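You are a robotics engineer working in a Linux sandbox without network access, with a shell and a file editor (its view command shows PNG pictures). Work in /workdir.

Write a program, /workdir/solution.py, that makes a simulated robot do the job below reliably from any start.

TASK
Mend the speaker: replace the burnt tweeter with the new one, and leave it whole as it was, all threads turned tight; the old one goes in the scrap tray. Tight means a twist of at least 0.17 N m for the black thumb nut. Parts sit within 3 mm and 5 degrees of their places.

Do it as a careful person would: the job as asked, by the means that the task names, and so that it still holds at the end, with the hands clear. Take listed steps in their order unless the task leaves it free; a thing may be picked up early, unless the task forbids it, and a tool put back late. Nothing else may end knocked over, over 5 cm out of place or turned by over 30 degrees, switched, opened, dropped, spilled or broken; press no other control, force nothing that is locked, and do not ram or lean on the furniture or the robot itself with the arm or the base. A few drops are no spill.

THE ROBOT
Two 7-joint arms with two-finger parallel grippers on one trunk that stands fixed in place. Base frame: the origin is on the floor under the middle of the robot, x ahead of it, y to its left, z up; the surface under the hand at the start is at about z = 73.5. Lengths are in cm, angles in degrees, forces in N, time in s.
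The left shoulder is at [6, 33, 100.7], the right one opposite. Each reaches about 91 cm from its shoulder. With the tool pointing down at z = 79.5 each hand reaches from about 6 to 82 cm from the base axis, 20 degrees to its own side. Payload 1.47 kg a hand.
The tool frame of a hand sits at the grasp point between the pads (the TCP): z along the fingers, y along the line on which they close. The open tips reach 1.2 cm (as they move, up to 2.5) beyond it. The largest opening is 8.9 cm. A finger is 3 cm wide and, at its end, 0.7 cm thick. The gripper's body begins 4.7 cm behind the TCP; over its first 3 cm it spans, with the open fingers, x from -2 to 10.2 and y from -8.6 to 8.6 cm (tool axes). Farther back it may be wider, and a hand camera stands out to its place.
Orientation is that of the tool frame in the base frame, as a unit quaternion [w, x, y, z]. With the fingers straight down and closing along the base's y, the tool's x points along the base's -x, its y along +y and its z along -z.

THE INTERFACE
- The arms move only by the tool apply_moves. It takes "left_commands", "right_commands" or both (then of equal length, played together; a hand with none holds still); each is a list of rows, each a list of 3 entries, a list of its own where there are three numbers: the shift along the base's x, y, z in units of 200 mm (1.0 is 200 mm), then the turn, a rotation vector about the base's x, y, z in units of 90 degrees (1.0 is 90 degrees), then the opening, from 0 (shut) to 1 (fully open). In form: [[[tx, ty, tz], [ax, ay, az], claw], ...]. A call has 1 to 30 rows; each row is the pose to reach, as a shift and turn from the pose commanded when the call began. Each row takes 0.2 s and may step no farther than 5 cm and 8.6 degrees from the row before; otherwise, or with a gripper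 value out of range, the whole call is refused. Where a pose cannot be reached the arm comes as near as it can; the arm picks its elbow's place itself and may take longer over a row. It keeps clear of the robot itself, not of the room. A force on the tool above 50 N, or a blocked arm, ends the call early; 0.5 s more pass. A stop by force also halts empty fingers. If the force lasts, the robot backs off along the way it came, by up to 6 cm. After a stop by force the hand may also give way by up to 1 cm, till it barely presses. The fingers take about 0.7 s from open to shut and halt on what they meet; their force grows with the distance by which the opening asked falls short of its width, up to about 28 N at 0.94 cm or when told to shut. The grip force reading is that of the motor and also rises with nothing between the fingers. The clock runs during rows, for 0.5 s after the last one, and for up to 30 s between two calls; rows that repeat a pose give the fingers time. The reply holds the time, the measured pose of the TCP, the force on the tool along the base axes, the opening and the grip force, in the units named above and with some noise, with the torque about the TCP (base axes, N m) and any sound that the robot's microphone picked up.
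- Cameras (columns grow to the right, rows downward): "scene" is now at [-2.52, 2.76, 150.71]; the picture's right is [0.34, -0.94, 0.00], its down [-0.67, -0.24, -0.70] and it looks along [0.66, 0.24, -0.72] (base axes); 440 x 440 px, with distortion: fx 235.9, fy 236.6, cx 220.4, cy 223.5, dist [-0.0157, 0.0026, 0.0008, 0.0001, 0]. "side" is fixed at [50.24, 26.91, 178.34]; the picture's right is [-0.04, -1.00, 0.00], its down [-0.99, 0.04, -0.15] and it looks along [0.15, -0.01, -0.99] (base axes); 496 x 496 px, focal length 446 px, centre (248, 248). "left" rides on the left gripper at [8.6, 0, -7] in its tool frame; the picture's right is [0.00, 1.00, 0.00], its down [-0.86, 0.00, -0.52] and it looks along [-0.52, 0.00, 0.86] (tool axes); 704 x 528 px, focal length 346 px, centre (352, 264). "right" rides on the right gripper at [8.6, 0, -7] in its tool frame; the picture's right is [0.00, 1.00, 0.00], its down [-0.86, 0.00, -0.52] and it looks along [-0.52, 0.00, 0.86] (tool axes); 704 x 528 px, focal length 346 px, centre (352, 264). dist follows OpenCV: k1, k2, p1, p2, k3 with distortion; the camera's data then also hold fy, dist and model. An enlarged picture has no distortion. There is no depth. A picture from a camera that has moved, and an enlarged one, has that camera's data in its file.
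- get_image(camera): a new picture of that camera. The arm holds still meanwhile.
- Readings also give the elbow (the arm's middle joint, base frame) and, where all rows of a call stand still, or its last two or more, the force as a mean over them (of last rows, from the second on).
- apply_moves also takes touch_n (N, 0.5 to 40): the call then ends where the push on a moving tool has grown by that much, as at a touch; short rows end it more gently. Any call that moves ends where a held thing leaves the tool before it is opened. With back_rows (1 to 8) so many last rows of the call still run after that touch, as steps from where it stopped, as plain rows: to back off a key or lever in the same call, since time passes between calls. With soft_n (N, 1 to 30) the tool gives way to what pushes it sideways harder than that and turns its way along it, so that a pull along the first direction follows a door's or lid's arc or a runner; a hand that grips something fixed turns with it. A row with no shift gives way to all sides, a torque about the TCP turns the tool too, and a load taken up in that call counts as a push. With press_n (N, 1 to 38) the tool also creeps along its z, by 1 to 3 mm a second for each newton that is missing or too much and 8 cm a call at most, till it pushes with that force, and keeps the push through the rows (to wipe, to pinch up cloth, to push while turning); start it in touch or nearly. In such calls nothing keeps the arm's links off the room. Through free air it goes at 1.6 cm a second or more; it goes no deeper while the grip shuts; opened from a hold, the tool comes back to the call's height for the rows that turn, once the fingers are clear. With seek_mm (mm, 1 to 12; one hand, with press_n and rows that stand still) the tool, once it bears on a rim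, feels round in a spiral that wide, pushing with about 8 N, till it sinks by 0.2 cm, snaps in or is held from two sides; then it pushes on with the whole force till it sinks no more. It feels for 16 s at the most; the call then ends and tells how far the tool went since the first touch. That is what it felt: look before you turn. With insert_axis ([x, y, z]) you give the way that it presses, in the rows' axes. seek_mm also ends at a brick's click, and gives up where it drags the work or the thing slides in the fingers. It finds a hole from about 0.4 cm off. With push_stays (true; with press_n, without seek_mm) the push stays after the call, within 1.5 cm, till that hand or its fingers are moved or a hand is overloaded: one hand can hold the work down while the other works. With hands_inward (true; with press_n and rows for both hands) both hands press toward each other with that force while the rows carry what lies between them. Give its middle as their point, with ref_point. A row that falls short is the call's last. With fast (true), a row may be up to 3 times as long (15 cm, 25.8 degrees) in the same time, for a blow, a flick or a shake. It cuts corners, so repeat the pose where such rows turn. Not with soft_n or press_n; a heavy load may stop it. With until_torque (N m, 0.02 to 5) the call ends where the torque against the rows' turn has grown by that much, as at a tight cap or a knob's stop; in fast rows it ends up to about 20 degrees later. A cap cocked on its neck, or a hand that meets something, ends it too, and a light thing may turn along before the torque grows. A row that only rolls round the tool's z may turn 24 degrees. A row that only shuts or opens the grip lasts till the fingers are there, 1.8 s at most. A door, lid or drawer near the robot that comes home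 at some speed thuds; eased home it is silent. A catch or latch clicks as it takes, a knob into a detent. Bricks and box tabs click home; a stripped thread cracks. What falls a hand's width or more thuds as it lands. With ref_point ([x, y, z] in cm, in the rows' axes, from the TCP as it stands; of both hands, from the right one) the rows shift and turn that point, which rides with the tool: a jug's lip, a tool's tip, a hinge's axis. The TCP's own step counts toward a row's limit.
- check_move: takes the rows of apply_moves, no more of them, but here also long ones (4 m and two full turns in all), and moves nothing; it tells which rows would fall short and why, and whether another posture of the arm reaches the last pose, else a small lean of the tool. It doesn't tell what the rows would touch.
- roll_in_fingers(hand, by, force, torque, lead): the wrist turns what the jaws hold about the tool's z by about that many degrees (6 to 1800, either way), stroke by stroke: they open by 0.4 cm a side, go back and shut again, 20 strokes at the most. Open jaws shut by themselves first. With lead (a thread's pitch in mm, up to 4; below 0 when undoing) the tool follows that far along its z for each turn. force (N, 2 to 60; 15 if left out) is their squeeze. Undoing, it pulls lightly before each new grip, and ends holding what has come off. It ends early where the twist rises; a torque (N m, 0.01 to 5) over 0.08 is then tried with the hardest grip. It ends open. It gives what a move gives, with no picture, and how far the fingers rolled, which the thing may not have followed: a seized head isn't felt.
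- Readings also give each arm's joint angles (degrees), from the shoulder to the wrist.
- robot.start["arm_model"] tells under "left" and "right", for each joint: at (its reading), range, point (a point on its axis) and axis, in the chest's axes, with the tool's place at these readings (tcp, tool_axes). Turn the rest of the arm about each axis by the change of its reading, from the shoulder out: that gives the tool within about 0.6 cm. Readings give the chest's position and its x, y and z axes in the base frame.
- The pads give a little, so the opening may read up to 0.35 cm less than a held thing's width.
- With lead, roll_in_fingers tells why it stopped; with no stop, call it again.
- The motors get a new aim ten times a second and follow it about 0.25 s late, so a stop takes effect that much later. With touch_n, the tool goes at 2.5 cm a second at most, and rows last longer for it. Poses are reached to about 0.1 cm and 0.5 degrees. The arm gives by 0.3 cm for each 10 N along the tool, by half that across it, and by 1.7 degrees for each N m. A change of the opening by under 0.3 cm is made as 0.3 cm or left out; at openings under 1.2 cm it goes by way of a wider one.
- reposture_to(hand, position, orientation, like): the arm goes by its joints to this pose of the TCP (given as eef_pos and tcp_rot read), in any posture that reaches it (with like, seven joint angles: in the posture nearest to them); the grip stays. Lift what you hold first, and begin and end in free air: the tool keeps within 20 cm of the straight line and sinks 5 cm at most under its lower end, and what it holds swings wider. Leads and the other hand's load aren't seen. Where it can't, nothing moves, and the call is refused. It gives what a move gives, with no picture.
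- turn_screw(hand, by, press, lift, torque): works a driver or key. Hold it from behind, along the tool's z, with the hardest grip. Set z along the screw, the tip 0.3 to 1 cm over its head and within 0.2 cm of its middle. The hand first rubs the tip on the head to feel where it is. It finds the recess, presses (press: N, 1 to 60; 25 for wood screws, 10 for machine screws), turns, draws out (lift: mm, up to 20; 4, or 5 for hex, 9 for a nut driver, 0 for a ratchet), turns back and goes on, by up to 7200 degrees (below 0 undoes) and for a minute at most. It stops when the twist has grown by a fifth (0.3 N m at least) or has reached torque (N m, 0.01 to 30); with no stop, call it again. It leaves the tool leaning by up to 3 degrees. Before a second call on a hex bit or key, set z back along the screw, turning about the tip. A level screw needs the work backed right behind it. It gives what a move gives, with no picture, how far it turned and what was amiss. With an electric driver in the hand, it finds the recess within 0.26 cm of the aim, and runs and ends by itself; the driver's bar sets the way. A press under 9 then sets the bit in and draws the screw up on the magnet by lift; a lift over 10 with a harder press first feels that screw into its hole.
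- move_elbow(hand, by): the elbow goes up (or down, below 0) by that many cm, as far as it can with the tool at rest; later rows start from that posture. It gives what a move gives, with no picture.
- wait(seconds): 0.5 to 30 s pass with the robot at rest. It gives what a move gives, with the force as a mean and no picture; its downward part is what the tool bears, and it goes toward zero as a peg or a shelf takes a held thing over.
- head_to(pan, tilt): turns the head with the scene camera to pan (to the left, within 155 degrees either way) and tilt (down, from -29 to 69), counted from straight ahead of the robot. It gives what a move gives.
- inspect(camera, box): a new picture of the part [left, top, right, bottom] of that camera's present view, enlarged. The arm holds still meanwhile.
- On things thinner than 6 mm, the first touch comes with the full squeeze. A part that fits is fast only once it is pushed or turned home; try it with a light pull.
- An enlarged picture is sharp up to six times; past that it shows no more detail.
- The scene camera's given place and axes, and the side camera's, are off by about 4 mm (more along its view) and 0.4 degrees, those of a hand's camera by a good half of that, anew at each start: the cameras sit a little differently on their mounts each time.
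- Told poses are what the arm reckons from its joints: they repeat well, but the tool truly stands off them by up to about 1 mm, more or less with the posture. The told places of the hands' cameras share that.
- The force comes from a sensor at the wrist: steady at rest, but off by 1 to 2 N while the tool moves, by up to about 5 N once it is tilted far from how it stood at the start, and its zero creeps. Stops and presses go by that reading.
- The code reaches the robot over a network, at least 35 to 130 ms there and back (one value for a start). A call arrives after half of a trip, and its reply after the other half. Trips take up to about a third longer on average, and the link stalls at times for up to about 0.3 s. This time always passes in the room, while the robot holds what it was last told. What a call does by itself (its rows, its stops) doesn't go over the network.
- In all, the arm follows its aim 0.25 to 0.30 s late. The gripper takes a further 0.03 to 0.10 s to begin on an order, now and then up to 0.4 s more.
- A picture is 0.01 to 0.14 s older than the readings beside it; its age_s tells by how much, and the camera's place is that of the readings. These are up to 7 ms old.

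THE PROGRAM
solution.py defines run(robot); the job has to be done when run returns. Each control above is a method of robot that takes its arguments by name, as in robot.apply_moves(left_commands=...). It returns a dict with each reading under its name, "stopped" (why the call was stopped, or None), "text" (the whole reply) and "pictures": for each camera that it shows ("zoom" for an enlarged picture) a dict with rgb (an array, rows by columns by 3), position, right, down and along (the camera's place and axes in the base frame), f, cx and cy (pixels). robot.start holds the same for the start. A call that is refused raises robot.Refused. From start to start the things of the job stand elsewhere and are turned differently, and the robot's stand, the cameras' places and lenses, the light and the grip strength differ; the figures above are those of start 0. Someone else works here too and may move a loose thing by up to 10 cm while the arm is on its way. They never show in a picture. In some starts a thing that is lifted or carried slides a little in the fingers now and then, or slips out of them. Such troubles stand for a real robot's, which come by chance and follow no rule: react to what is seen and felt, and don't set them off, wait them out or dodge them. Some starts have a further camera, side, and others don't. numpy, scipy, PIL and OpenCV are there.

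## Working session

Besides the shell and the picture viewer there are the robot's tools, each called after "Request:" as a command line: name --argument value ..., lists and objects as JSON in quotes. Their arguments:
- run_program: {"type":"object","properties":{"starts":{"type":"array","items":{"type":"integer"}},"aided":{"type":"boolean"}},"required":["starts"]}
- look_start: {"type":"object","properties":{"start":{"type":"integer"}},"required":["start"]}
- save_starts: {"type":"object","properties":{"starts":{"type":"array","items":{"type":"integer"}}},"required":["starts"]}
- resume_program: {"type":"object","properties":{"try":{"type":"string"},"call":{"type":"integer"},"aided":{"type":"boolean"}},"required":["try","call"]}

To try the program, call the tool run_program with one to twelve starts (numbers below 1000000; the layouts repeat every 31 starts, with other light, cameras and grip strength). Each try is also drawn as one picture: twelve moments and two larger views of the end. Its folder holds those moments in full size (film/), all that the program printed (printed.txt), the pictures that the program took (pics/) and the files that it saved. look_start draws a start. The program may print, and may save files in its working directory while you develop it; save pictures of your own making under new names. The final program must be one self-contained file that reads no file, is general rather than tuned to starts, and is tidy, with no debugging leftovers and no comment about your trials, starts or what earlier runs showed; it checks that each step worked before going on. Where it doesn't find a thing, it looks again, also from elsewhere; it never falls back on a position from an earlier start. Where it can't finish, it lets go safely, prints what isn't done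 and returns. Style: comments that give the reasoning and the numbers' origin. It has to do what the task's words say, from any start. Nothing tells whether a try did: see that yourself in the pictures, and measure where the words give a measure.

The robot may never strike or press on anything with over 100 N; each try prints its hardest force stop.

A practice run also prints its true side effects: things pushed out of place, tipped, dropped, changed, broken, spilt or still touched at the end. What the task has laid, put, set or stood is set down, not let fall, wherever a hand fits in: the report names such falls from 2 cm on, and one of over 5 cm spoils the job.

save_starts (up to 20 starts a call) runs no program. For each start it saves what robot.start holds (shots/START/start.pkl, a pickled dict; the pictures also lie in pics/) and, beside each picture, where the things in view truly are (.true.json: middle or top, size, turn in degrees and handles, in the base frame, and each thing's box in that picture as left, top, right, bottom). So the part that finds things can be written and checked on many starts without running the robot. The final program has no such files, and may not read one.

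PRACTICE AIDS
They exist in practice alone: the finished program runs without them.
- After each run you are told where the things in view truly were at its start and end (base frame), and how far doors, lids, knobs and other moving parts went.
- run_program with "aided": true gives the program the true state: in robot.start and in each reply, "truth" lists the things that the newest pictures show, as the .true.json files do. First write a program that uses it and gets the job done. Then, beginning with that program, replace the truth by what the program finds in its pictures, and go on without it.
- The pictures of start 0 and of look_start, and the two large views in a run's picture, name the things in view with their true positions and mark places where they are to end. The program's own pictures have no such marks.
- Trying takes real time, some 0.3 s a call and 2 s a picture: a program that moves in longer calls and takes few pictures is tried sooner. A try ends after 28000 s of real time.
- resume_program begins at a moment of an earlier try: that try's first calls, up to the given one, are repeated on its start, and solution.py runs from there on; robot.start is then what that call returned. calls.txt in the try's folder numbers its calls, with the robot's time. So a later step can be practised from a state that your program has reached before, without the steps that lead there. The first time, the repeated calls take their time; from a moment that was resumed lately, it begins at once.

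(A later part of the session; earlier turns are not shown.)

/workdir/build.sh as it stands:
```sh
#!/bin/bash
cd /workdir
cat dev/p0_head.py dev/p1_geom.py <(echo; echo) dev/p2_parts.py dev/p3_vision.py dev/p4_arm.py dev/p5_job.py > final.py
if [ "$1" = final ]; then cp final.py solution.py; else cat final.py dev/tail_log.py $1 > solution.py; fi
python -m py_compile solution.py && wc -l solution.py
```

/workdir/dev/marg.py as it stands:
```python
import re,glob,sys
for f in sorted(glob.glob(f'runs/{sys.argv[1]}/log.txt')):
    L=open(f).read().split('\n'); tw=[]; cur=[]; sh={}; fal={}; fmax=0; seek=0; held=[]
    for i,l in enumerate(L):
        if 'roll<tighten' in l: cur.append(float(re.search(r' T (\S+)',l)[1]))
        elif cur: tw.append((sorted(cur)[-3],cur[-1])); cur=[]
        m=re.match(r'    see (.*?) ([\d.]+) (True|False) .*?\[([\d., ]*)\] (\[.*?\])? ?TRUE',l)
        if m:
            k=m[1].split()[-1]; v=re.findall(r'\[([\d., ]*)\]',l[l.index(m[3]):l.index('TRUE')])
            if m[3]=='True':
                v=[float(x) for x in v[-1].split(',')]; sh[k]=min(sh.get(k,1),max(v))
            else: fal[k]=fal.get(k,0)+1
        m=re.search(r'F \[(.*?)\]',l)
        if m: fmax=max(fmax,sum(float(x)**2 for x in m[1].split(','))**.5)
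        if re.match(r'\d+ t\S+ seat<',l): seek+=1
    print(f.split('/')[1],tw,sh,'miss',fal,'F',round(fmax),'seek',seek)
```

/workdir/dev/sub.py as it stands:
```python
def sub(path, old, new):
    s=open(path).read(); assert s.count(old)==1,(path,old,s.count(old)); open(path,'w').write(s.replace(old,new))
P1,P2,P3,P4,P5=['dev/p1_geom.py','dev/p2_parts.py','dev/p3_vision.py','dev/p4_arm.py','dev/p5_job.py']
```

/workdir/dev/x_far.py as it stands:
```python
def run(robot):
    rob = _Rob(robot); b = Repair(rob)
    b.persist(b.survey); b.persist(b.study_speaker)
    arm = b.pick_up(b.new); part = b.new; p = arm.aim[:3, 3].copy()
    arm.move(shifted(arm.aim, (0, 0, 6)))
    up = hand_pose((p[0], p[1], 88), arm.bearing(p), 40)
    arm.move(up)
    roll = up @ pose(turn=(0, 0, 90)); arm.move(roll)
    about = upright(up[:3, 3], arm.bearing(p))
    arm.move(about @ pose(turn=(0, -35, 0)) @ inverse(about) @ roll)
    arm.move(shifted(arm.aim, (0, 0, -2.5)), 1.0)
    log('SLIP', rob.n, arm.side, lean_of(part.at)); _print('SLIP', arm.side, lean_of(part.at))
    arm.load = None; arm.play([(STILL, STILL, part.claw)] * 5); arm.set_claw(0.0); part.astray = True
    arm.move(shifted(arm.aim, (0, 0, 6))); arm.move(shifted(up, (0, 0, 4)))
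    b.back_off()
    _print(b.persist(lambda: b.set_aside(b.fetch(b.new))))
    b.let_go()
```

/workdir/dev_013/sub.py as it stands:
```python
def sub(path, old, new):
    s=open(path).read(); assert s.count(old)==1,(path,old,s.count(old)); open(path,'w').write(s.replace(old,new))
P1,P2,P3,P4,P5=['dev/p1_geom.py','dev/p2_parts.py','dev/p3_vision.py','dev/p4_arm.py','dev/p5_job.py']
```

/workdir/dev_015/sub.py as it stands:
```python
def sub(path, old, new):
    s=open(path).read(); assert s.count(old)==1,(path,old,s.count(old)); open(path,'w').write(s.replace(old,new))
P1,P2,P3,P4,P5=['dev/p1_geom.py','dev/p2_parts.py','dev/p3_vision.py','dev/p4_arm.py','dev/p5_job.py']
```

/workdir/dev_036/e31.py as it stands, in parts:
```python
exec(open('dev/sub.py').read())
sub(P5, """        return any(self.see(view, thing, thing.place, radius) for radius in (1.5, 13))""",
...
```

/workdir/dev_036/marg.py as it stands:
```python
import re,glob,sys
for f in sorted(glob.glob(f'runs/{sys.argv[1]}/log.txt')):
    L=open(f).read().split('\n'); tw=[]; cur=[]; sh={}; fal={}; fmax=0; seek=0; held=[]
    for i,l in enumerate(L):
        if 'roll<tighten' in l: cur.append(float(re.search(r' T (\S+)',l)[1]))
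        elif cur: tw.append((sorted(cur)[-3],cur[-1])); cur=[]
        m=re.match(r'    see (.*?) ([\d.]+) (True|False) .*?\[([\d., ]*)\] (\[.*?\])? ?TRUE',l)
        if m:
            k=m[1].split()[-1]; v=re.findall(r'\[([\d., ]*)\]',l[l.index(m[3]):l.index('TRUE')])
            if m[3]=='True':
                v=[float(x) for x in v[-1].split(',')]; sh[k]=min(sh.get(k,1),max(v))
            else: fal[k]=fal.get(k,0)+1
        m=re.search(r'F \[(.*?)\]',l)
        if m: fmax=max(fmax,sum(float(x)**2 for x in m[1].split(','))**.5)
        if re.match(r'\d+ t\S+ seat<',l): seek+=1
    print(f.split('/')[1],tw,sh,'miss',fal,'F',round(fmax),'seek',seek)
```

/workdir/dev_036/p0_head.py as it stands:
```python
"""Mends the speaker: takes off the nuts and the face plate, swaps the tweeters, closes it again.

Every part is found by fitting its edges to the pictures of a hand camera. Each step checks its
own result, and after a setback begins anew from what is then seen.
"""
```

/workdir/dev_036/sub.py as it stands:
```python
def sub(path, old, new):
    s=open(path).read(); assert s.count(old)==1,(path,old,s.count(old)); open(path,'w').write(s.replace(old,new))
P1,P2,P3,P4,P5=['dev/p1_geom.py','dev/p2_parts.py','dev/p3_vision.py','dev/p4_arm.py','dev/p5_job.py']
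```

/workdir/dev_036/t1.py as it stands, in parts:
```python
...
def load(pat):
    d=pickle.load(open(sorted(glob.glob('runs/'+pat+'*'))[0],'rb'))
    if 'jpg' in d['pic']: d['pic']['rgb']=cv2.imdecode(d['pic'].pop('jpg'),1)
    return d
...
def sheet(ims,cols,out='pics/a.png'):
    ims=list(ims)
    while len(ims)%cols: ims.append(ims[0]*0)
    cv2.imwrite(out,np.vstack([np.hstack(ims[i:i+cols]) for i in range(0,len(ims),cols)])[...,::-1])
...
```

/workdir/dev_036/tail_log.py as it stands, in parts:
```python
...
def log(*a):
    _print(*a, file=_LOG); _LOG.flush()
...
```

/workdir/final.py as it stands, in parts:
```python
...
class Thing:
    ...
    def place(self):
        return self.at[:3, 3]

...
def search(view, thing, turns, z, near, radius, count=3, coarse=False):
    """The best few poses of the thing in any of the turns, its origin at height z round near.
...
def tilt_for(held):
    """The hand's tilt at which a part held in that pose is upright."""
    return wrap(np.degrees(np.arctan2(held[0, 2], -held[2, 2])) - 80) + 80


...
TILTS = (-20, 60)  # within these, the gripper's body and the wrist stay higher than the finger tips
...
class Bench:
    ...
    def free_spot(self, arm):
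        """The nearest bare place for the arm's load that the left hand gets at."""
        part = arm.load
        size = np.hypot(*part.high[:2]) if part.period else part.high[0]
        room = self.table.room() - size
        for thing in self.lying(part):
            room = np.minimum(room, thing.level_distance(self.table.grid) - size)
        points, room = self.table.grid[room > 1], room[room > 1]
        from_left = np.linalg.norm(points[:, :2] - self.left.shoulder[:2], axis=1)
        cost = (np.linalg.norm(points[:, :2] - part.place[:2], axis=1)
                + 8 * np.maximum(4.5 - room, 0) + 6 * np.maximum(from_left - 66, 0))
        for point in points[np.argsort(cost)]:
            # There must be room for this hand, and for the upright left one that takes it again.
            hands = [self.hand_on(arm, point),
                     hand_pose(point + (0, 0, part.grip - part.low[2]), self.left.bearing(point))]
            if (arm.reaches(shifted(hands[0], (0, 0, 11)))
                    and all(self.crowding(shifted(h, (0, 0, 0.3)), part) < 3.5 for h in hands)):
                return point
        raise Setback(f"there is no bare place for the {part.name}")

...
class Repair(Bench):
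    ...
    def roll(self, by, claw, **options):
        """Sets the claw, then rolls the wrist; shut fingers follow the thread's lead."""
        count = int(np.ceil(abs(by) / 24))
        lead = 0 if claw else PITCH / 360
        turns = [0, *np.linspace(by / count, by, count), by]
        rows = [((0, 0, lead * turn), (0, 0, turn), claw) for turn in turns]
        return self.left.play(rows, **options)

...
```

```bash
cd /workdir && ./build.sh && df -h /workdir | tail -1
```

```text
1718 solution.py
/dev/vda        252G   14G   68G  18% /
```

Request:
run_program --starts '[312,313,314,315,316,317,318,319,320,321,322,323]'

```text
start 312: the program ran to its end; ended at 754 s after 436 calls; force stops 0; side effects: none; picture: runs/040_start312/film.png
truly, at the start (base frame, cm): cherry wall speaker middle [72.6, 22.5, 78.3], turned -62.0 degrees; new tweeter middle [68.9, 0.4, 75.1], turned 106.0 degrees; aluminium face plate middle [69.5, 28.5, 81.7], turned -62.0 degrees; black thumb nut middle [65.5, 26.5, 83.1], turned -62.0 degrees; black thumb nut middle [73.5, 30.6, 83.1], turned -62.0 degrees; burnt tweeter middle [69.5, 28.5, 80.8], turned -62.0 degrees; scrap top [71.0, 44.5, 73.9], turned -90.0 degrees
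truly, at the end (base frame, cm): cherry wall speaker middle [72.6, 22.6, 78.3], turned -63.0 degrees; new tweeter middle [69.5, 28.7, 80.8], turned -174.0 degrees; aluminium face plate middle [69.6, 28.6, 81.7], turned -63.0 degrees; black thumb nut middle [65.5, 26.7, 83.1], turned 77.0 degrees; black thumb nut middle [73.5, 30.7, 83.1], turned -2.0 degrees; burnt tweeter middle [70.9, 44.6, 75.5], turned -52.0 degrees; scrap top [71.0, 44.5, 73.9], turned -90.0 degrees; scrap tray middle [71.0, 44.5, 74.7], turned -90.0 degrees; leaflet middle [99.2, 43.9, 86.8], turned -84.0 degrees
Done: find the speaker, the tray and the new tweeter.
Done: measure the speaker.
Done: take off the near nut.
Done: take off the far nut.
Done: take off the face plate.
Done: put the burnt tweeter in the scrap tray.
Trouble: the new tweeter slipped out of the fingers.
Done: put the new tweeter in.
Done: put the face plate back.
Done: screw the far nut tight.
Done: screw the near nut tight.
Done: slide the speaker back.

start 313: the program ran to its end; ended at 681 s after 373 calls; force stops 0; side effects: none; picture: runs/040_start313/film.png
truly, at the start (base frame, cm): cherry wall speaker middle [69.0, 7.8, 78.3], turned -74.0 degrees; new tweeter middle [53.5, -1.3, 75.1], turned 57.0 degrees; aluminium face plate middle [67.0, 14.4, 81.7], turned -74.0 degrees; black thumb nut middle [62.7, 13.1, 83.1], turned -74.0 degrees; black thumb nut middle [71.4, 15.6, 83.1], turned -74.0 degrees; burnt tweeter middle [67.0, 14.4, 80.8], turned -74.0 degrees; scrap top [66.0, 39.5, 73.9], turned -90.0 degrees; scrap tray middle [66.0, 39.5, 74.7], turned -90.0 degrees
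truly, at the end (base frame, cm): cherry wall speaker middle [68.8, 8.0, 78.3], turned -74.0 degrees; new tweeter middle [67.0, 14.5, 80.8], turned 103.0 degrees; aluminium face plate middle [67.0, 14.5, 81.7], turned -74.0 degrees; black thumb nut middle [62.6, 13.3, 83.1], turned 34.0 degrees; black thumb nut middle [71.3, 15.7, 83.1], turned 65.0 degrees; burnt tweeter middle [65.9, 39.6, 75.5], turned -52.0 degrees; scrap top [66.0, 39.5, 73.9], turned -90.0 degrees; scrap tray middle [66.0, 39.5, 74.7], turned -90.0 degrees; leaflet middle [97.4, 35.2, 86.8], turned -91.0 degrees
Done: find the speaker, the tray and the new tweeter.
Done: measure the speaker.
Done: take off the near nut.
Done: take off the far nut.
Done: take off the face plate.
Done: put the burnt tweeter in the scrap tray.
Done: put the new tweeter in.
Done: put the face plate back.
Done: screw the far nut tight.
Done: screw the near nut tight.
Done: slide the speaker back.

start 314: the program ran to its end; ended at 731 s after 403 calls; force stops 0; side effects: none; picture: runs/040_start314/film.png
truly, at the start (base frame, cm): cherry wall speaker middle [65.8, 16.5, 78.3], turned -64.0 degrees; new tweeter middle [67.8, -4.2, 75.1], turned -29.0 degrees; aluminium face plate middle [62.8, 22.6, 81.7], turned -64.0 degrees; black thumb nut middle [58.8, 20.6, 83.1], turned -64.0 degrees; black thumb nut middle [66.9, 24.5, 83.1], turned -64.0 degrees; burnt tweeter middle [62.8, 22.6, 80.8], turned -64.0 degrees; scrap top [66.0, 39.5, 73.9], turned -90.0 degrees; scrap tray middle [66.0, 39.5, 74.7], turned -90.0 degrees
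truly, at the end (base frame, cm): cherry wall speaker middle [65.6, 16.5, 78.3], turned -65.0 degrees; new tweeter middle [62.8, 22.7, 80.8], turned 46.0 degrees; aluminium face plate middle [62.8, 22.8, 81.7], turned -65.0 degrees; black thumb nut middle [58.7, 20.8, 83.1], turned 117.0 degrees; black thumb nut middle [66.8, 24.6, 83.1], turned 55.0 degrees; burnt tweeter middle [66.0, 39.4, 75.5], turned -43.0 degrees; scrap top [66.0, 39.5, 73.9], turned -90.0 degrees; scrap tray middle [66.0, 39.5, 74.7], turned -90.0 degrees
Done: find the speaker, the tray and the new tweeter.
Done: measure the speaker.
Done: take off the near nut.
Done: take off the far nut.
Done: take off the face plate.
Done: put the burnt tweeter in the scrap tray.
Done: put the new tweeter in.
Done: put the face plate back.
Done: screw the far nut tight.
Done: screw the near nut tight.
Done: slide the speaker back.

start 315: the program ran to its end; ended at 766 s after 444 calls; force stops 0; side effects: none; picture: runs/040_start315/film.png
truly, at the start (base frame, cm): cherry wall speaker middle [73.2, 12.6, 78.3], turned -91.0 degrees; new tweeter middle [63.5, -11.6, 75.1], turned 143.0 degrees; aluminium face plate middle [73.3, 19.4, 81.7], turned -91.0 degrees; black thumb nut middle [68.8, 19.5, 83.1], turned -91.0 degrees; black thumb nut middle [77.8, 19.4, 83.1], turned -91.0 degrees; burnt tweeter middle [73.3, 19.4, 80.8], turned -91.0 degrees; scrap top [71.0, 39.5, 73.9], turned -90.0 degrees
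truly, at the end (base frame, cm): cherry wall speaker middle [72.1, 13.3, 78.3], turned -92.0 degrees; new tweeter middle [72.2, 20.1, 80.8], turned -173.0 degrees; aluminium face plate middle [72.3, 20.1, 81.7], turned -91.0 degrees; black thumb nut middle [67.7, 20.3, 83.1], turned 35.0 degrees; black thumb nut middle [76.7, 20.0, 83.1], turned 32.0 degrees; burnt tweeter middle [71.2, 39.4, 75.5], turned -68.0 degrees; scrap top [71.0, 39.5, 73.9], turned -90.0 degrees; scrap tray middle [71.0, 39.5, 74.7], turned -90.0 degrees
Done: find the speaker, the tray and the new tweeter.
Done: measure the speaker.
Done: take off the near nut.
Done: take off the far nut.
Done: take off the face plate.
Done: put the burnt tweeter in the scrap tray.
Done: put the new tweeter in.
Trouble: the face plate slipped out of the fingers.
Done: put the face plate back.
Done: screw the far nut tight.
Done: screw the near nut tight.
Done: slide the speaker back.

start 316: the program ran to its end; ended at 699 s after 381 calls; force stops 0; side effects: none; picture: runs/040_start316/film.png
truly, at the start (base frame, cm): cherry wall speaker middle [71.0, 20.6, 78.3], turned -84.0 degrees; new tweeter middle [59.7, 1.7, 75.1], turned 116.0 degrees; aluminium face plate middle [70.3, 27.3, 81.7], turned -84.0 degrees; black thumb nut middle [65.8, 26.9, 83.1], turned -84.0 degrees; black thumb nut middle [74.7, 27.8, 83.1], turned -84.0 degrees; burnt tweeter middle [70.3, 27.3, 80.8], turned -84.0 degrees; scrap top [66.0, 44.5, 73.9], turned -90.0 degrees; scrap tray middle [66.0, 44.5, 74.7], turned -90.0 degrees
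truly, at the end (base frame, cm): cherry wall speaker middle [70.9, 20.6, 78.3], turned -84.0 degrees; new tweeter middle [70.2, 27.3, 80.8], turned 152.0 degrees; aluminium face plate middle [70.2, 27.4, 81.7], turned -84.0 degrees; black thumb nut middle [65.7, 26.9, 83.1], turned 55.0 degrees; black thumb nut middle [74.6, 27.9, 83.1], turned 46.0 degrees; burnt tweeter middle [65.9, 44.6, 75.5], turned -73.0 degrees; scrap top [66.1, 44.5, 73.9], turned -90.0 degrees; scrap tray middle [66.1, 44.5, 74.7], turned -90.0 degrees
Done: find the speaker, the tray and the new tweeter.
Done: measure the speaker.
Done: take off the near nut.
Done: take off the far nut.
Done: take off the face plate.
Done: put the burnt tweeter in the scrap tray.
Done: put the new tweeter in.
Done: put the face plate back.
Done: screw the far nut tight.
Done: screw the near nut tight.
Done: slide the speaker back.

start 317: the program ran to its end; ended at 691 s after 390 calls; force stops 0; side effects: none; picture: runs/040_start317/film.png
truly, at the start (base frame, cm): cherry wall speaker middle [65.8, 5.5, 78.3], turned -102.0 degrees; new tweeter middle [57.1, -19.6, 75.1], turned -148.0 degrees; aluminium face plate middle [67.2, 12.1, 81.7], turned -102.0 degrees; black thumb nut middle [62.8, 13.1, 83.1], turned -102.0 degrees; black thumb nut middle [71.6, 11.2, 83.1], turned -102.0 degrees; burnt tweeter middle [67.2, 12.1, 80.8], turned -102.0 degrees; scrap top [66.0, 39.5, 73.9], turned -90.0 degrees
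truly, at the end (base frame, cm): cherry wall speaker middle [65.8, 5.6, 78.3], turned -102.0 degrees; new tweeter middle [67.3, 12.2, 80.8], turned -115.0 degrees; aluminium face plate middle [67.2, 12.3, 81.7], turned -103.0 degrees; black thumb nut middle [62.8, 13.2, 83.1], turned 93.0 degrees; black thumb nut middle [71.6, 11.3, 83.1], turned 0.0 degrees; burnt tweeter middle [66.1, 39.3, 75.5], turned -81.0 degrees; scrap top [66.0, 39.5, 73.9], turned -90.0 degrees; scrap tray middle [66.0, 39.5, 74.7], turned -90.0 degrees
Done: find the speaker, the tray and the new tweeter.
Done: measure the speaker.
Done: take off the near nut.
Done: take off the far nut.
Done: take off the face plate.
Done: put the burnt tweeter in the scrap tray.
Done: put the new tweeter in.
Done: put the face plate back.
Done: screw the far nut tight.
Done: screw the near nut tight.
Done: slide the speaker back.

start 318: the program ran to its end; ended at 739 s after 428 calls; force stops 0; side effects: none; picture: runs/040_start318/film.png
truly, at the start (base frame, cm): cherry wall speaker middle [70.2, 15.0, 78.3], turned -144.0 degrees; new tweeter middle [73.7, -14.8, 75.1], turned 12.0 degrees; aluminium face plate middle [75.7, 19.0, 81.7], turned -144.0 degrees; black thumb nut middle [73.1, 22.6, 83.1], turned -144.0 degrees; black thumb nut middle [78.3, 15.3, 83.1], turned -144.0 degrees; burnt tweeter middle [75.7, 19.0, 80.8], turned -144.0 degrees; scrap top [66.0, 44.5, 73.9], turned -90.0 degrees
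truly, at the end (base frame, cm): cherry wall speaker middle [69.2, 15.5, 78.3], turned -145.0 degrees; new tweeter middle [74.7, 19.5, 80.8], turned -4.0 degrees; aluminium face plate middle [74.8, 19.4, 81.7], turned -145.0 degrees; black thumb nut middle [72.2, 23.1, 83.1], turned -41.0 degrees; black thumb nut middle [77.3, 15.7, 83.1], turned -26.0 degrees; burnt tweeter middle [66.0, 44.3, 75.5], turned -118.0 degrees; scrap top [66.0, 44.5, 73.9], turned -90.0 degrees; scrap tray middle [66.0, 44.5, 74.7], turned -90.0 degrees; leaflet middle [98.6, -7.0, 86.8], turned 90.0 degrees
Done: find the speaker, the tray and the new tweeter.
Done: measure the speaker.
Done: take off the near nut.
Done: take off the far nut.
Done: take off the face plate.
Done: put the burnt tweeter in the scrap tray.
Done: put the new tweeter in.
Done: put the face plate back.
Done: screw the far nut tight.
Done: screw the near nut tight.
Done: slide the speaker back.

start 319: the program ran to its end; ended at 894 s after 495 calls; force stops 0; side effects: none; picture: runs/040_start319/film.png
truly, at the start (base frame, cm): cherry wall speaker middle [65.0, 1.2, 78.3], turned -117.0 degrees; new tweeter middle [58.5, -19.0, 75.1], turned 25.0 degrees; aluminium face plate middle [68.1, 7.3, 81.7], turned -117.0 degrees; black thumb nut middle [64.1, 9.3, 83.1], turned -117.0 degrees; black thumb nut middle [72.1, 5.3, 83.1], turned -117.0 degrees; burnt tweeter middle [68.1, 7.3, 80.8], turned -117.0 degrees; scrap top [66.0, 39.5, 73.9], turned -90.0 degrees; scrap tray middle [66.0, 39.5, 74.7], turned -90.0 degrees
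truly, at the end (base frame, cm): cherry wall speaker middle [64.6, 1.8, 78.3], turned -116.0 degrees; new tweeter middle [67.6, 7.8, 80.8], turned 144.0 degrees; aluminium face plate middle [67.7, 7.9, 81.7], turned -116.0 degrees; black thumb nut middle [63.6, 9.9, 83.1], turned 68.0 degrees; black thumb nut middle [71.6, 5.9, 83.1], turned -68.0 degrees; burnt tweeter middle [66.1, 39.6, 75.5], turned -80.0 degrees; scrap top [66.0, 39.5, 73.9], turned -90.0 degrees; scrap tray middle [66.0, 39.5, 74.7], turned -90.0 degrees; leaflet middle [98.6, -12.0, 86.8], turned 90.0 degrees
Done: find the speaker, the tray and the new tweeter.
Done: measure the speaker.
Trouble: the near nut slipped out of the fingers.
Done: take off the near nut.
Trouble: the far nut slipped out of the fingers.
Done: take off the far nut.
Done: take off the face plate.
Done: put the burnt tweeter in the scrap tray.
Trouble: the new tweeter slipped out of the fingers.
Done: put the new tweeter in.
Done: put the face plate back.
Done: screw the far nut tight.
Done: screw the near nut tight.
Done: slide the speaker back.

start 320: the program ran to its end; ended at 675 s after 374 calls; force stops 0; side effects: none; picture: runs/040_start320/film.png
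truly, at the start (base frame, cm): cherry wall speaker middle [70.9, 27.3, 78.3], turned -54.0 degrees; new tweeter middle [58.6, 0.9, 75.1], turned 156.0 degrees; aluminium face plate middle [66.9, 32.8, 81.7], turned -54.0 degrees; black thumb nut middle [63.3, 30.2, 83.1], turned -54.0 degrees; black thumb nut middle [70.5, 35.5, 83.1], turned -54.0 degrees; burnt tweeter middle [66.9, 32.8, 80.8], turned -54.0 degrees; scrap top [66.0, 49.5, 73.9], turned -90.0 degrees
truly, at the end (base frame, cm): cherry wall speaker middle [70.9, 27.4, 78.3], turned -54.0 degrees; new tweeter middle [66.9, 32.9, 80.8], turned -138.0 degrees; aluminium face plate middle [66.9, 32.9, 81.7], turned -55.0 degrees; black thumb nut middle [63.2, 30.3, 83.1], turned 95.0 degrees; black thumb nut middle [70.5, 35.6, 83.1], turned 62.0 degrees; burnt tweeter middle [65.9, 49.6, 75.5], turned -38.0 degrees; scrap top [66.0, 49.5, 73.9], turned -90.0 degrees; scrap tray middle [66.0, 49.5, 74.7], turned -90.0 degrees
Done: find the speaker, the tray and the new tweeter.
Done: measure the speaker.
Done: take off the near nut.
Done: take off the far nut.
Done: take off the face plate.
Done: put the burnt tweeter in the scrap tray.
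Done: put the new tweeter in.
Done: put the face plate back.
Done: screw the far nut tight.
Done: screw the near nut tight.
Done: slide the speaker back.

start 321: the program ran to its end; ended at 716 s after 408 calls; force stops 0; side effects: none; picture: runs/040_start321/film.png
truly, at the start (base frame, cm): cherry wall speaker middle [71.6, 18.5, 78.3], turned -46.0 degrees; new tweeter middle [78.8, -3.6, 75.1], turned 167.0 degrees; aluminium face plate middle [66.9, 23.4, 81.7], turned -46.0 degrees; black thumb nut middle [63.7, 20.2, 83.1], turned -46.0 degrees; black thumb nut middle [70.2, 26.5, 83.1], turned -46.0 degrees; burnt tweeter middle [66.9, 23.4, 80.8], turned -46.0 degrees; scrap top [71.0, 44.5, 73.9], turned -90.0 degrees; scrap tray middle [71.0, 44.5, 74.7], turned -90.0 degrees
truly, at the end (base frame, cm): cherry wall speaker middle [71.5, 18.6, 78.3], turned -47.0 degrees; new tweeter middle [66.8, 23.5, 80.8], turned -90.0 degrees; aluminium face plate middle [66.8, 23.5, 81.7], turned -47.0 degrees; black thumb nut middle [63.6, 20.4, 83.1], turned 76.0 degrees; black thumb nut middle [70.1, 26.6, 83.1], turned 70.0 degrees; burnt tweeter middle [71.1, 44.4, 75.5], turned -36.0 degrees; scrap top [71.0, 44.5, 73.9], turned -90.0 degrees; scrap tray middle [71.0, 44.5, 74.7], turned -90.0 degrees
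Done: find the speaker, the tray and the new tweeter.
Done: measure the speaker.
Done: take off the near nut.
Done: take off the far nut.
Done: take off the face plate.
Done: put the burnt tweeter in the scrap tray.
Done: put the new tweeter in.
Done: put the face plate back.
Done: screw the far nut tight.
Done: screw the near nut tight.
Done: slide the speaker back.

start 322: the program ran to its end; ended at 802 s after 454 calls; force stops 0; side effects: none; picture: runs/040_start322/film.png
truly, at the start (base frame, cm): cherry wall speaker middle [74.6, 19.6, 78.3], turned -64.0 degrees; new tweeter middle [75.2, -2.3, 75.1], turned 137.0 degrees; aluminium face plate middle [71.7, 25.7, 81.7], turned -64.0 degrees; black thumb nut middle [67.6, 23.7, 83.1], turned -64.0 degrees; black thumb nut middle [75.7, 27.7, 83.1], turned -64.0 degrees; burnt tweeter middle [71.7, 25.7, 80.8], turned -64.0 degrees; scrap top [71.0, 44.5, 73.9], turned -90.0 degrees; scrap tray middle [71.0, 44.5, 74.7], turned -90.0 degrees
truly, at the end (base frame, cm): cherry wall speaker middle [74.5, 19.7, 78.3], turned -65.0 degrees; new tweeter middle [71.6, 25.7, 80.8], turned -149.0 degrees; aluminium face plate middle [71.6, 25.8, 81.7], turned -64.0 degrees; black thumb nut middle [67.5, 23.9, 83.1], turned 86.0 degrees; black thumb nut middle [75.7, 27.7, 83.1], turned 45.0 degrees; burnt tweeter middle [70.9, 44.6, 75.5], turned -54.0 degrees; scrap top [71.0, 44.5, 73.9], turned -90.0 degrees; scrap tray middle [71.0, 44.5, 74.7], turned -90.0 degrees; leaflet middle [103.9, 44.0, 86.8], turned -94.0 degrees
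Done: find the speaker, the tray and the new tweeter.
Done: measure the speaker.
Done: take off the near nut.
Done: take off the far nut.
Trouble: the face plate slipped out of the fingers.
Done: take off the face plate.
Done: put the burnt tweeter in the scrap tray.
Trouble: the new tweeter slipped out of the fingers.
Done: put the new tweeter in.
Done: put the face plate back.
Done: screw the far nut tight.
Done: screw the near nut tight.
Done: slide the speaker back.

start 323: the program ran to its end; ended at 875 s after 484 calls; force stops 0; side effects: none; picture: runs/040_start323/film.png
truly, at the start (base frame, cm): cherry wall speaker middle [71.4, 14.5, 78.3], turned -108.0 degrees; new tweeter middle [69.8, -15.8, 75.1], turned 138.0 degrees; aluminium face plate middle [73.5, 20.9, 81.7], turned -108.0 degrees; black thumb nut middle [69.3, 22.4, 83.1], turned -108.0 degrees; black thumb nut middle [77.8, 19.5, 83.1], turned -108.0 degrees; burnt tweeter middle [73.5, 20.9, 80.8], turned -108.0 degrees; scrap top [66.0, 39.5, 73.9], turned -90.0 degrees
truly, at the end (base frame, cm): cherry wall speaker middle [70.4, 15.0, 78.3], turned -108.0 degrees; new tweeter middle [72.5, 21.6, 80.8], turned -174.0 degrees; aluminium face plate middle [72.6, 21.6, 81.7], turned -108.0 degrees; black thumb nut middle [68.2, 22.9, 83.1], turned 3.0 degrees; black thumb nut middle [76.8, 20.2, 83.1], turned 46.0 degrees; burnt tweeter middle [66.0, 39.3, 75.5], turned -88.0 degrees; scrap top [66.0, 39.5, 73.9], turned -90.0 degrees; scrap tray middle [66.0, 39.5, 74.7], turned -90.0 degrees; leaflet middle [95.4, 35.6, 86.8], turned -89.0 degrees
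Done: find the speaker, the tray and the new tweeter.
Done: measure the speaker.
Done: take off the near nut.
Trouble: the far nut slipped out of the fingers.
Done: take off the far nut.
Done: take off the face plate.
Done: put the burnt tweeter in the scrap tray.
Trouble: the new tweeter slipped out of the fingers.
Done: put the new tweeter in.
Done: put the face plate back.
Done: screw the far nut tight.
Done: screw the near nut tight.
Done: slide the speaker back.
```

```bash
cd /workdir && python dev/marg.py '040_*' | cut -c1-170; python - <<'EOF'
exec(open('dev/t1.py').read())
import re
def pics(run,pat):
    return [int(l.split()[0]) for l in open(f'runs/{run}/log.txt') if re.search(pat,l)]
ims=[]
def add(run,n,crop=None):
    d=load(f'{run}/q{n:04d}'); im=d['pic']['rgb']
    if crop: im=im[crop[1]:crop[3],crop[0]:crop[2]]
    s=400/max(im.shape[:2]); im=cv2.resize(im,None,fx=s,fy=s,interpolation=cv2.INTER_AREA if s<1 else cv2.INTER_CUBIC); o=np.zeros((400,400,3),np.uint8); o[:im.shape[0],:im.shape[1]]=im; ims.append(o)
a=pics('039_start303',r'inspect look_closely<measure'); add('039_start303',a[0]); add('039_start303',a[6]); add('039_start303',a[9])
a=pics('039_start304',r'inspect look_closely<measure'); add('039_start304',a[5])
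a=pics('040_start313',r'get_image look<check_hold<check_hold<line_up<seat'); add('040_start313',a[0],(200,150,520,470))
a=pics('040_start313',r'get_image look<check_down'); add('040_start313',a[-1],(150,60,560,470))
sheet(ims,3)
EOF
```

```text
040_start312 [(0.36, 0.24), (0.37, 0.4)] {'speaker': 0.84, 'tray': 0.65, 'tweeter': 0.7, 'nut': 0.71, 'plate': 0.91} miss {'plate': 2} F 9 seek 0
040_start313 [(0.42, 0.42), (0.34, 0.43)] {'speaker': 0.87, 'tray': 0.63, 'tweeter': 0.89, 'nut': 0.73, 'plate': 0.94} miss {'speaker': 1} F 10 seek 0
040_start314 [(0.35, 0.25), (0.33, 0.14)] {'speaker': 0.89, 'tray': 0.66, 'tweeter': 0.71, 'nut': 0.71, 'plate': 0.86} miss {'tweeter': 4, 'nut': 2} F 10 seek 0
040_start315 [(0.31, 0.27), (0.31, 0.27)] {'speaker': 0.87, 'tray': 0.74, 'tweeter': 0.9, 'nut': 0.7, 'plate': 0.95} miss {'speaker': 3, 'nut': 4} F 18 seek 0
040_start316 [(0.24, 0.24), (0.25, 0.14)] {'speaker': 0.92, 'tray': 0.85, 'tweeter': 0.9, 'nut': 0.7, 'plate': 0.93} miss {'tweeter': 4, 'nut': 2} F 9 seek 0
040_start317 [(0.36, 0.31), (0.37, 0.37)] {'speaker': 0.93, 'tray': 0.64, 'tweeter': 0.88, 'nut': 0.72, 'plate': 0.93} miss {'speaker': 3} F 9 seek 0
040_start318 [(0.39, 0.38), (0.39, 0.3)] {'speaker': 0.88, 'tray': 0.82, 'tweeter': 0.89, 'nut': 0.68, 'plate': 0.95} miss {'tray': 1, 'speaker': 1} F 18 seek 0
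040_start319 [(0.37, 0.23), (0.35, 0.2)] {'speaker': 0.89, 'tray': 0.78, 'tweeter': 0.78, 'nut': 0.74, 'plate': 0.95} miss {'speaker': 5, 'nut': 4} F 14 seek 0
040_start320 [(0.37, 0.26), (0.36, 0.18)] {'speaker': 0.9, 'tray': 0.9, 'tweeter': 0.9, 'nut': 0.74, 'plate': 0.93} miss {} F 9 seek 0
040_start321 [(0.36, 0.35), (0.35, 0.3)] {'speaker': 0.87, 'tray': 0.71, 'tweeter': 0.85, 'nut': 0.72, 'plate': 0.93} miss {'tweeter': 4, 'nut': 2} F 8 seek 0
040_start322 [(0.36, 0.39), (0.39, 0.29)] {'speaker': 0.89, 'tray': 0.7, 'tweeter': 0.86, 'nut': 0.72, 'plate': 0.92} miss {} F 7 seek 0
040_start323 [(0.34, 0.28), (0.34, 0.34)] {'speaker': 0.91, 'tray': 0.81, 'tweeter': 0.85, 'nut': 0.74, 'plate': 0.95} miss {} F 16 seek 0
```

View /workdir/pics/a.png

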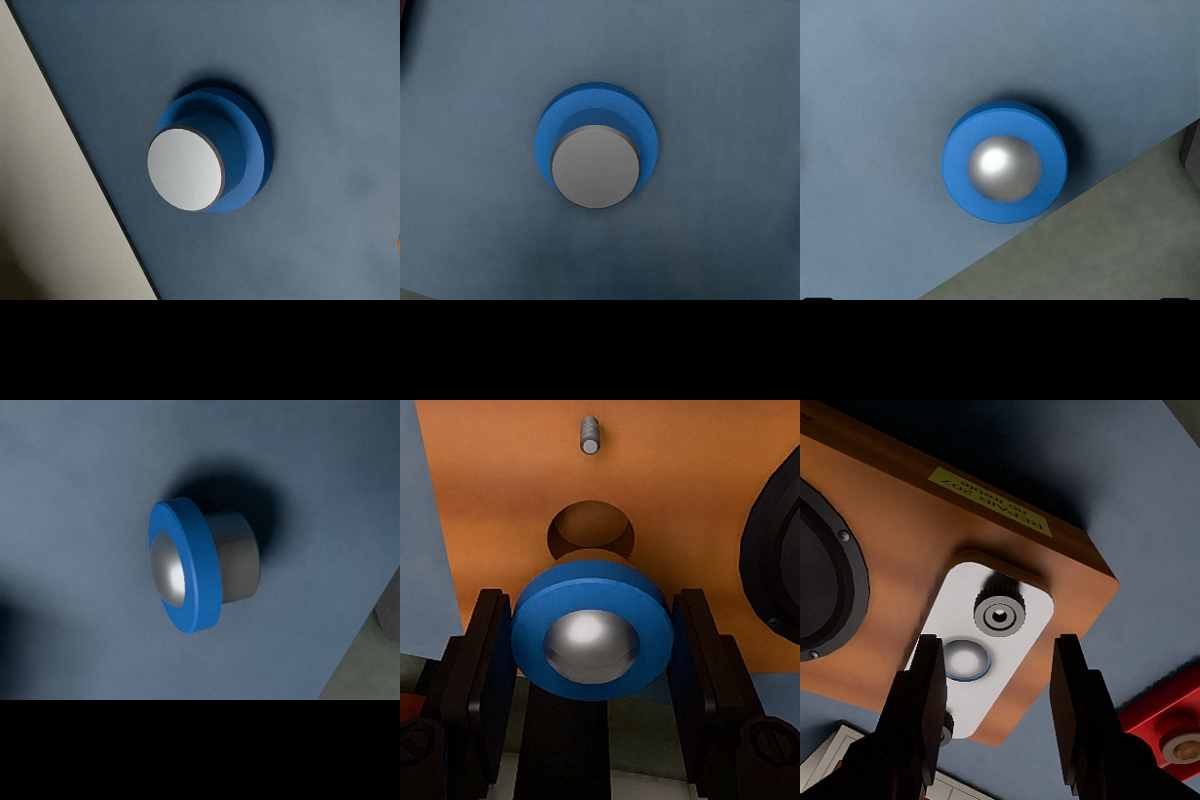

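```bash
cd /workdir && python - <<'EOF'
exec(open('dev/sub.py').read())
sub(P5,'''        cost = (np.linalg.norm(points[:, :2] - part.place[:2], axis=1)
                + 8 * np.maximum(4.5 - room, 0) + 6 * np.maximum(from_left - 66, 0))
''','''        # An opened finger needs 4.5 cm. A part that can't be set down upright may also roll.
        wanted = 4.5 if TILTS[0] <= tilt_for(arm.held) <= TILTS[1] else 9
        cost = (np.linalg.norm(points[:, :2] - part.place[:2], axis=1)
                + 8 * np.maximum(wanted - room, 0) + 6 * np.maximum(from_left - 66, 0))
''')
EOF
./build.sh dev/x_far.py;  awk 'length>100 {print FILENAME": "FNR": "length}' final.py
```

```text
1737 solution.py
```

Request:
run_program --starts '[303,304,318,321]' --aided true

```text
start 303: the program ran to its end; ended at 360 s after 176 calls; force stops 0; side effects: none; picture: runs/041_start303/film.png
truly, at the start (base frame, cm): cherry wall speaker middle [68.9, 5.5, 78.3], turned -98.0 degrees; new tweeter middle [72.7, -13.5, 75.1], turned -158.0 degrees; aluminium face plate middle [69.9, 12.2, 81.7], turned -98.0 degrees; black thumb nut middle [65.4, 12.8, 83.1], turned -98.0 degrees; black thumb nut middle [74.3, 11.6, 83.1], turned -98.0 degrees; burnt tweeter middle [69.9, 12.2, 80.8], turned -98.0 degrees; scrap top [66.0, 39.5, 73.9], turned -90.0 degrees
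truly, at the end (base frame, cm): cherry wall speaker middle [68.9, 5.5, 78.3], turned -98.0 degrees; new tweeter middle [58.9, 26.0, 75.1], turned 137.0 degrees; aluminium face plate middle [69.9, 12.2, 81.7], turned -98.0 degrees; black thumb nut middle [65.4, 12.8, 83.1], turned -98.0 degrees; black thumb nut middle [74.3, 11.6, 83.1], turned -98.0 degrees; burnt tweeter middle [69.9, 12.2, 80.8], turned -98.0 degrees; scrap top [66.0, 39.5, 73.9], turned -90.0 degrees; scrap tray middle [66.0, 39.5, 74.7], turned -90.0 degrees; leaflet middle [97.7, 36.4, 86.8], turned -82.0 degrees
SLIP right 75.01414924603573
True

start 304: the program ran to its end; ended at 332 s after 162 calls; force stops 0; side effects: none; picture: runs/041_start304/film.png
truly, at the start (base frame, cm): cherry wall speaker middle [71.5, 11.5, 78.3], turned -88.0 degrees; new tweeter middle [80.0, -11.8, 75.1], turned 39.0 degrees; aluminium face plate middle [71.3, 18.3, 81.7], turned -88.0 degrees; black thumb nut middle [66.8, 18.1, 83.1], turned -88.0 degrees; black thumb nut middle [75.8, 18.4, 83.1], turned -88.0 degrees; burnt tweeter middle [71.3, 18.3, 80.8], turned -88.0 degrees; scrap top [66.0, 39.5, 73.9], turned -90.0 degrees; scrap tray middle [66.0, 39.5, 74.7], turned -90.0 degrees
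truly, at the end (base frame, cm): cherry wall speaker middle [71.5, 11.5, 78.3], turned -88.0 degrees; new tweeter middle [57.0, -9.0, 75.1], turned 100.0 degrees; aluminium face plate middle [71.3, 18.3, 81.7], turned -88.0 degrees; black thumb nut middle [66.8, 18.1, 83.1], turned -88.0 degrees; black thumb nut middle [75.8, 18.4, 83.1], turned -88.0 degrees; burnt tweeter middle [71.3, 18.3, 80.8], turned -88.0 degrees; scrap top [66.0, 39.5, 73.9], turned -90.0 degrees
SLIP right 76.05280879350687
True

start 318: the program ran to its end; ended at 335 s after 163 calls; force stops 0; side effects: none; picture: runs/041_start318/film.png
truly, at the start (base frame, cm): cherry wall speaker middle [70.2, 15.0, 78.3], turned -144.0 degrees; new tweeter middle [73.7, -14.8, 75.1], turned 12.0 degrees; aluminium face plate middle [75.7, 19.0, 81.7], turned -144.0 degrees; black thumb nut middle [73.1, 22.6, 83.1], turned -144.0 degrees; black thumb nut middle [78.3, 15.3, 83.1], turned -144.0 degrees; burnt tweeter middle [75.7, 19.0, 80.8], turned -144.0 degrees; scrap top [66.0, 44.5, 73.9], turned -90.0 degrees
truly, at the end (base frame, cm): cherry wall speaker middle [70.2, 15.0, 78.3], turned -144.0 degrees; new tweeter middle [57.1, -8.5, 75.1], turned 132.0 degrees; aluminium face plate middle [75.7, 19.0, 81.7], turned -144.0 degrees; black thumb nut middle [73.1, 22.6, 83.1], turned -144.0 degrees; black thumb nut middle [78.3, 15.3, 83.1], turned -144.0 degrees; burnt tweeter middle [75.7, 19.0, 80.8], turned -144.0 degrees; scrap top [66.0, 44.5, 73.9], turned -90.0 degrees
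SLIP right 74.83369329559808
True

start 321: the program ran to its end; ended at 321 s after 153 calls; force stops 0; side effects: none; picture: runs/041_start321/film.png
truly, at the start (base frame, cm): cherry wall speaker middle [71.6, 18.5, 78.3], turned -46.0 degrees; new tweeter middle [78.8, -3.6, 75.1], turned 167.0 degrees; aluminium face plate middle [66.9, 23.4, 81.7], turned -46.0 degrees; black thumb nut middle [63.7, 20.2, 83.1], turned -46.0 degrees; black thumb nut middle [70.2, 26.5, 83.1], turned -46.0 degrees; burnt tweeter middle [66.9, 23.4, 80.8], turned -46.0 degrees; scrap top [71.0, 44.5, 73.9], turned -90.0 degrees; scrap tray middle [71.0, 44.5, 74.7], turned -90.0 degrees
truly, at the end (base frame, cm): cherry wall speaker middle [71.6, 18.5, 78.3], turned -46.0 degrees; new tweeter middle [62.0, 0.4, 75.1], turned 32.0 degrees; aluminium face plate middle [66.9, 23.4, 81.7], turned -46.0 degrees; black thumb nut middle [63.7, 20.2, 83.1], turned -46.0 degrees; black thumb nut middle [70.2, 26.5, 83.1], turned -46.0 degrees; burnt tweeter middle [66.9, 23.4, 80.8], turned -46.0 degrees; scrap top [71.0, 44.5, 73.9], turned -90.0 degrees
SLIP left 77.01979889009729
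True
```

```bash
cd /workdir && for s in 303 304 318 321; do echo == $s; grep "^    measure \|Trouble\|release" runs/041_start$s/log.txt | cut -c1-125; done
```

```text
== 303
    measure new tweeter True [ 83.2  -10.59  74.58] 178.5 TRUE [([83.1, -10.5, 74.6], 124.0, 180)]
75 t160.7 set_claw<release<set_down<set_aside<fetch r [57.85, 24.74, 76.0] f48.1 l60.2 F [-1.5, 0.5, -0.6] T -0.16 w 6.4 g 0.
    measure new tweeter True [59.14 25.98 74.93] 177.6 TRUE [([59.0, 26.0, 75.1], 149.0, 180)]
108 t228.0 set_claw<release<set_down<set_aside<fetch l [57.65, 26.3, 77.12] f-7.9 l60.0 F [-0.1, -0.4, 0.3] T 0.05 w 6.4 g 0.
    measure new tweeter True [56.96 24.06 75.6 ] 66.7 TRUE [([56.7, 24.2, 75.6], 78.0, 68)]
140 t294.9 set_claw<release<set_down<set_aside<fetch l [57.28, 26.27, 76.99] f-7.7 l60.2 F [0.5, -0.2, 0.1] T 0.04 w 6.37 g 0
    measure new tweeter True [58.98 25.93 75.3 ] 0.0 TRUE [([58.8, 26.0, 75.1], 145.0, 0)]
172 t354.1 set_claw<release<set_down<set_aside l [59.01, 25.99, 77.84] f-7.5 l0.2 F [0.9, 0.0, -0.1] T 0.04 w 6.4 g 0.0
== 304
    measure new tweeter True [87.83 -9.57 74.91] 179.1 TRUE [([87.9, -9.5, 75.1], -106.0, 180)]
84 t175.3 set_claw<release<set_down<set_aside<fetch r [55.8, -8.83, 76.32] f25.4 l60.1 F [-0.2, 0.6, -0.2] T -0.09 w 6.35 g 0
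    measure new tweeter True [57.64 -7.97 74.45] 179.0 TRUE [([57.7, -7.9, 74.6], -90.0, 180)]
118 t251.5 set_claw<release<set_down<set_aside<fetch l [56.42, -8.08, 76.64] f-39.9 l59.9 F [1.0, 0.6, 0.2] T -0.14 w 6.45 g 
    measure new tweeter True [53.22 -5.29 75.3 ] 0.0 TRUE [([53.3, -5.2, 75.1], 95.0, 0)]
158 t325.8 set_claw<release<set_down<set_aside l [57.03, -9.08, 77.89] f-39.6 l0.1 F [0.2, 0.3, 0.0] T 0.02 w 6.4 g 0.0
== 318
    measure new tweeter True [ 83.93 -12.88  74.48] 179.2 TRUE [([84.0, -12.8, 74.6], -76.0, 180)]
75 t160.1 set_claw<release<set_down<set_aside<fetch r [57.12, -9.22, 76.16] f25.2 l60.0 F [-0.7, 1.0, 1.6] T -0.14 w 6.41 g 0
    measure new tweeter True [59.15 -8.36 74.98] 177.7 TRUE [([59.2, -8.3, 75.1], -65.0, 180)]
109 t237.3 set_claw<release<set_down<set_aside<fetch l [57.49, -7.69, 76.94] f-38.7 l60.0 F [-1.1, 0.2, -1.4] T 0.06 w 6.36 g
    measure new tweeter True [56.78 -8.46 75.65] 66.8 TRUE [([56.7, -8.3, 75.6], 104.0, 68)]
141 t303.7 set_claw<release<set_down<set_aside<fetch l [55.8, -7.47, 76.91] f-38.9 l57.0 F [-0.7, 0.2, -1.2] T 0.02 w 6.36 g 
159 t329.2 set_claw<release<set_down<set_aside l [57.05, -8.56, 77.84] f-39.0 l0.1 F [-0.4, -1.0, -0.6] T 0.02 w 6.36 g 0.0
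== 321
    measure new tweeter True [ 87.1  -10.14  74.36] 179.2 TRUE [([87.1, -10.3, 74.6], -40.0, 180)]
80 t163.8 set_claw<release<set_down<set_aside<fetch r [61.13, -1.79, 75.95] f29.5 l60.0 F [3.5, -0.1, 0.8] T 0.24 w 6.37 g 0.
    measure new tweeter True [61.76 -0.42 75.02] 178.6 TRUE [([61.7, -0.5, 75.1], 5.0, 180)]
115 t242.5 set_claw<release<set_down<set_aside<fetch l [61.39, 0.24, 76.96] f-30.9 l60.1 F [-1.3, 1.3, -0.5] T -0.06 w 6.39 g
    measure new tweeter True [58.35  1.25 75.3 ] 0.0 TRUE [([58.3, 1.2, 75.1], 30.0, 0)]
149 t314.7 set_claw<release<set_down<set_aside l [62.02, 0.55, 77.87] f-29.9 l0.2 F [-0.6, 0.0, -0.2] T 0.02 w 6.37 g 0.0
```

```bash
cd /workdir && python - <<'EOF'
exec(open('dev/sub.py').read())
sub(P5,'''        from_left = np.linalg.norm(points[:, :2] - self.left.shoulder[:2], axis=1)
        # An opened finger needs 4.5 cm. A part that can't be set down upright may also roll.
        wanted = 4.5 if TILTS[0] <= tilt_for(arm.held) <= TILTS[1] else 9
        cost = (np.linalg.norm(points[:, :2] - part.place[:2], axis=1)
                + 8 * np.maximum(wanted - room, 0) + 6 * np.maximum(from_left - 66, 0))
''','''        wanted, takers = 4.5, [self.left]  # room for the opened fingers
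        if not TILTS[0] - 20 < tilt_for(arm.held) < TILTS[1] + 20:
            # Let go at such a lean it topples and rolls, and either hand may have to turn it again.
            wanted, takers = 9, [self.left, self.right]
        away = np.min([np.linalg.norm((points - by.shoulder)[:, :2], axis=1) for by in takers], 0)
        cost = (np.linalg.norm(points[:, :2] - part.place[:2], axis=1)
                + 8 * np.maximum(wanted - room, 0) + 6 * np.maximum(away - 66, 0))
''')
sub(P5,'''"""The nearest bare place for the arm's load that the left hand gets at."""''','''"""The nearest bare place for the arm's load that an upright hand, 66 cm out, gets at."""''')
EOF
./build.sh dev/x_far.py;  awk 'length>100 {print FILENAME": "FNR": "length}' final.py
```

```text
1739 solution.py
```

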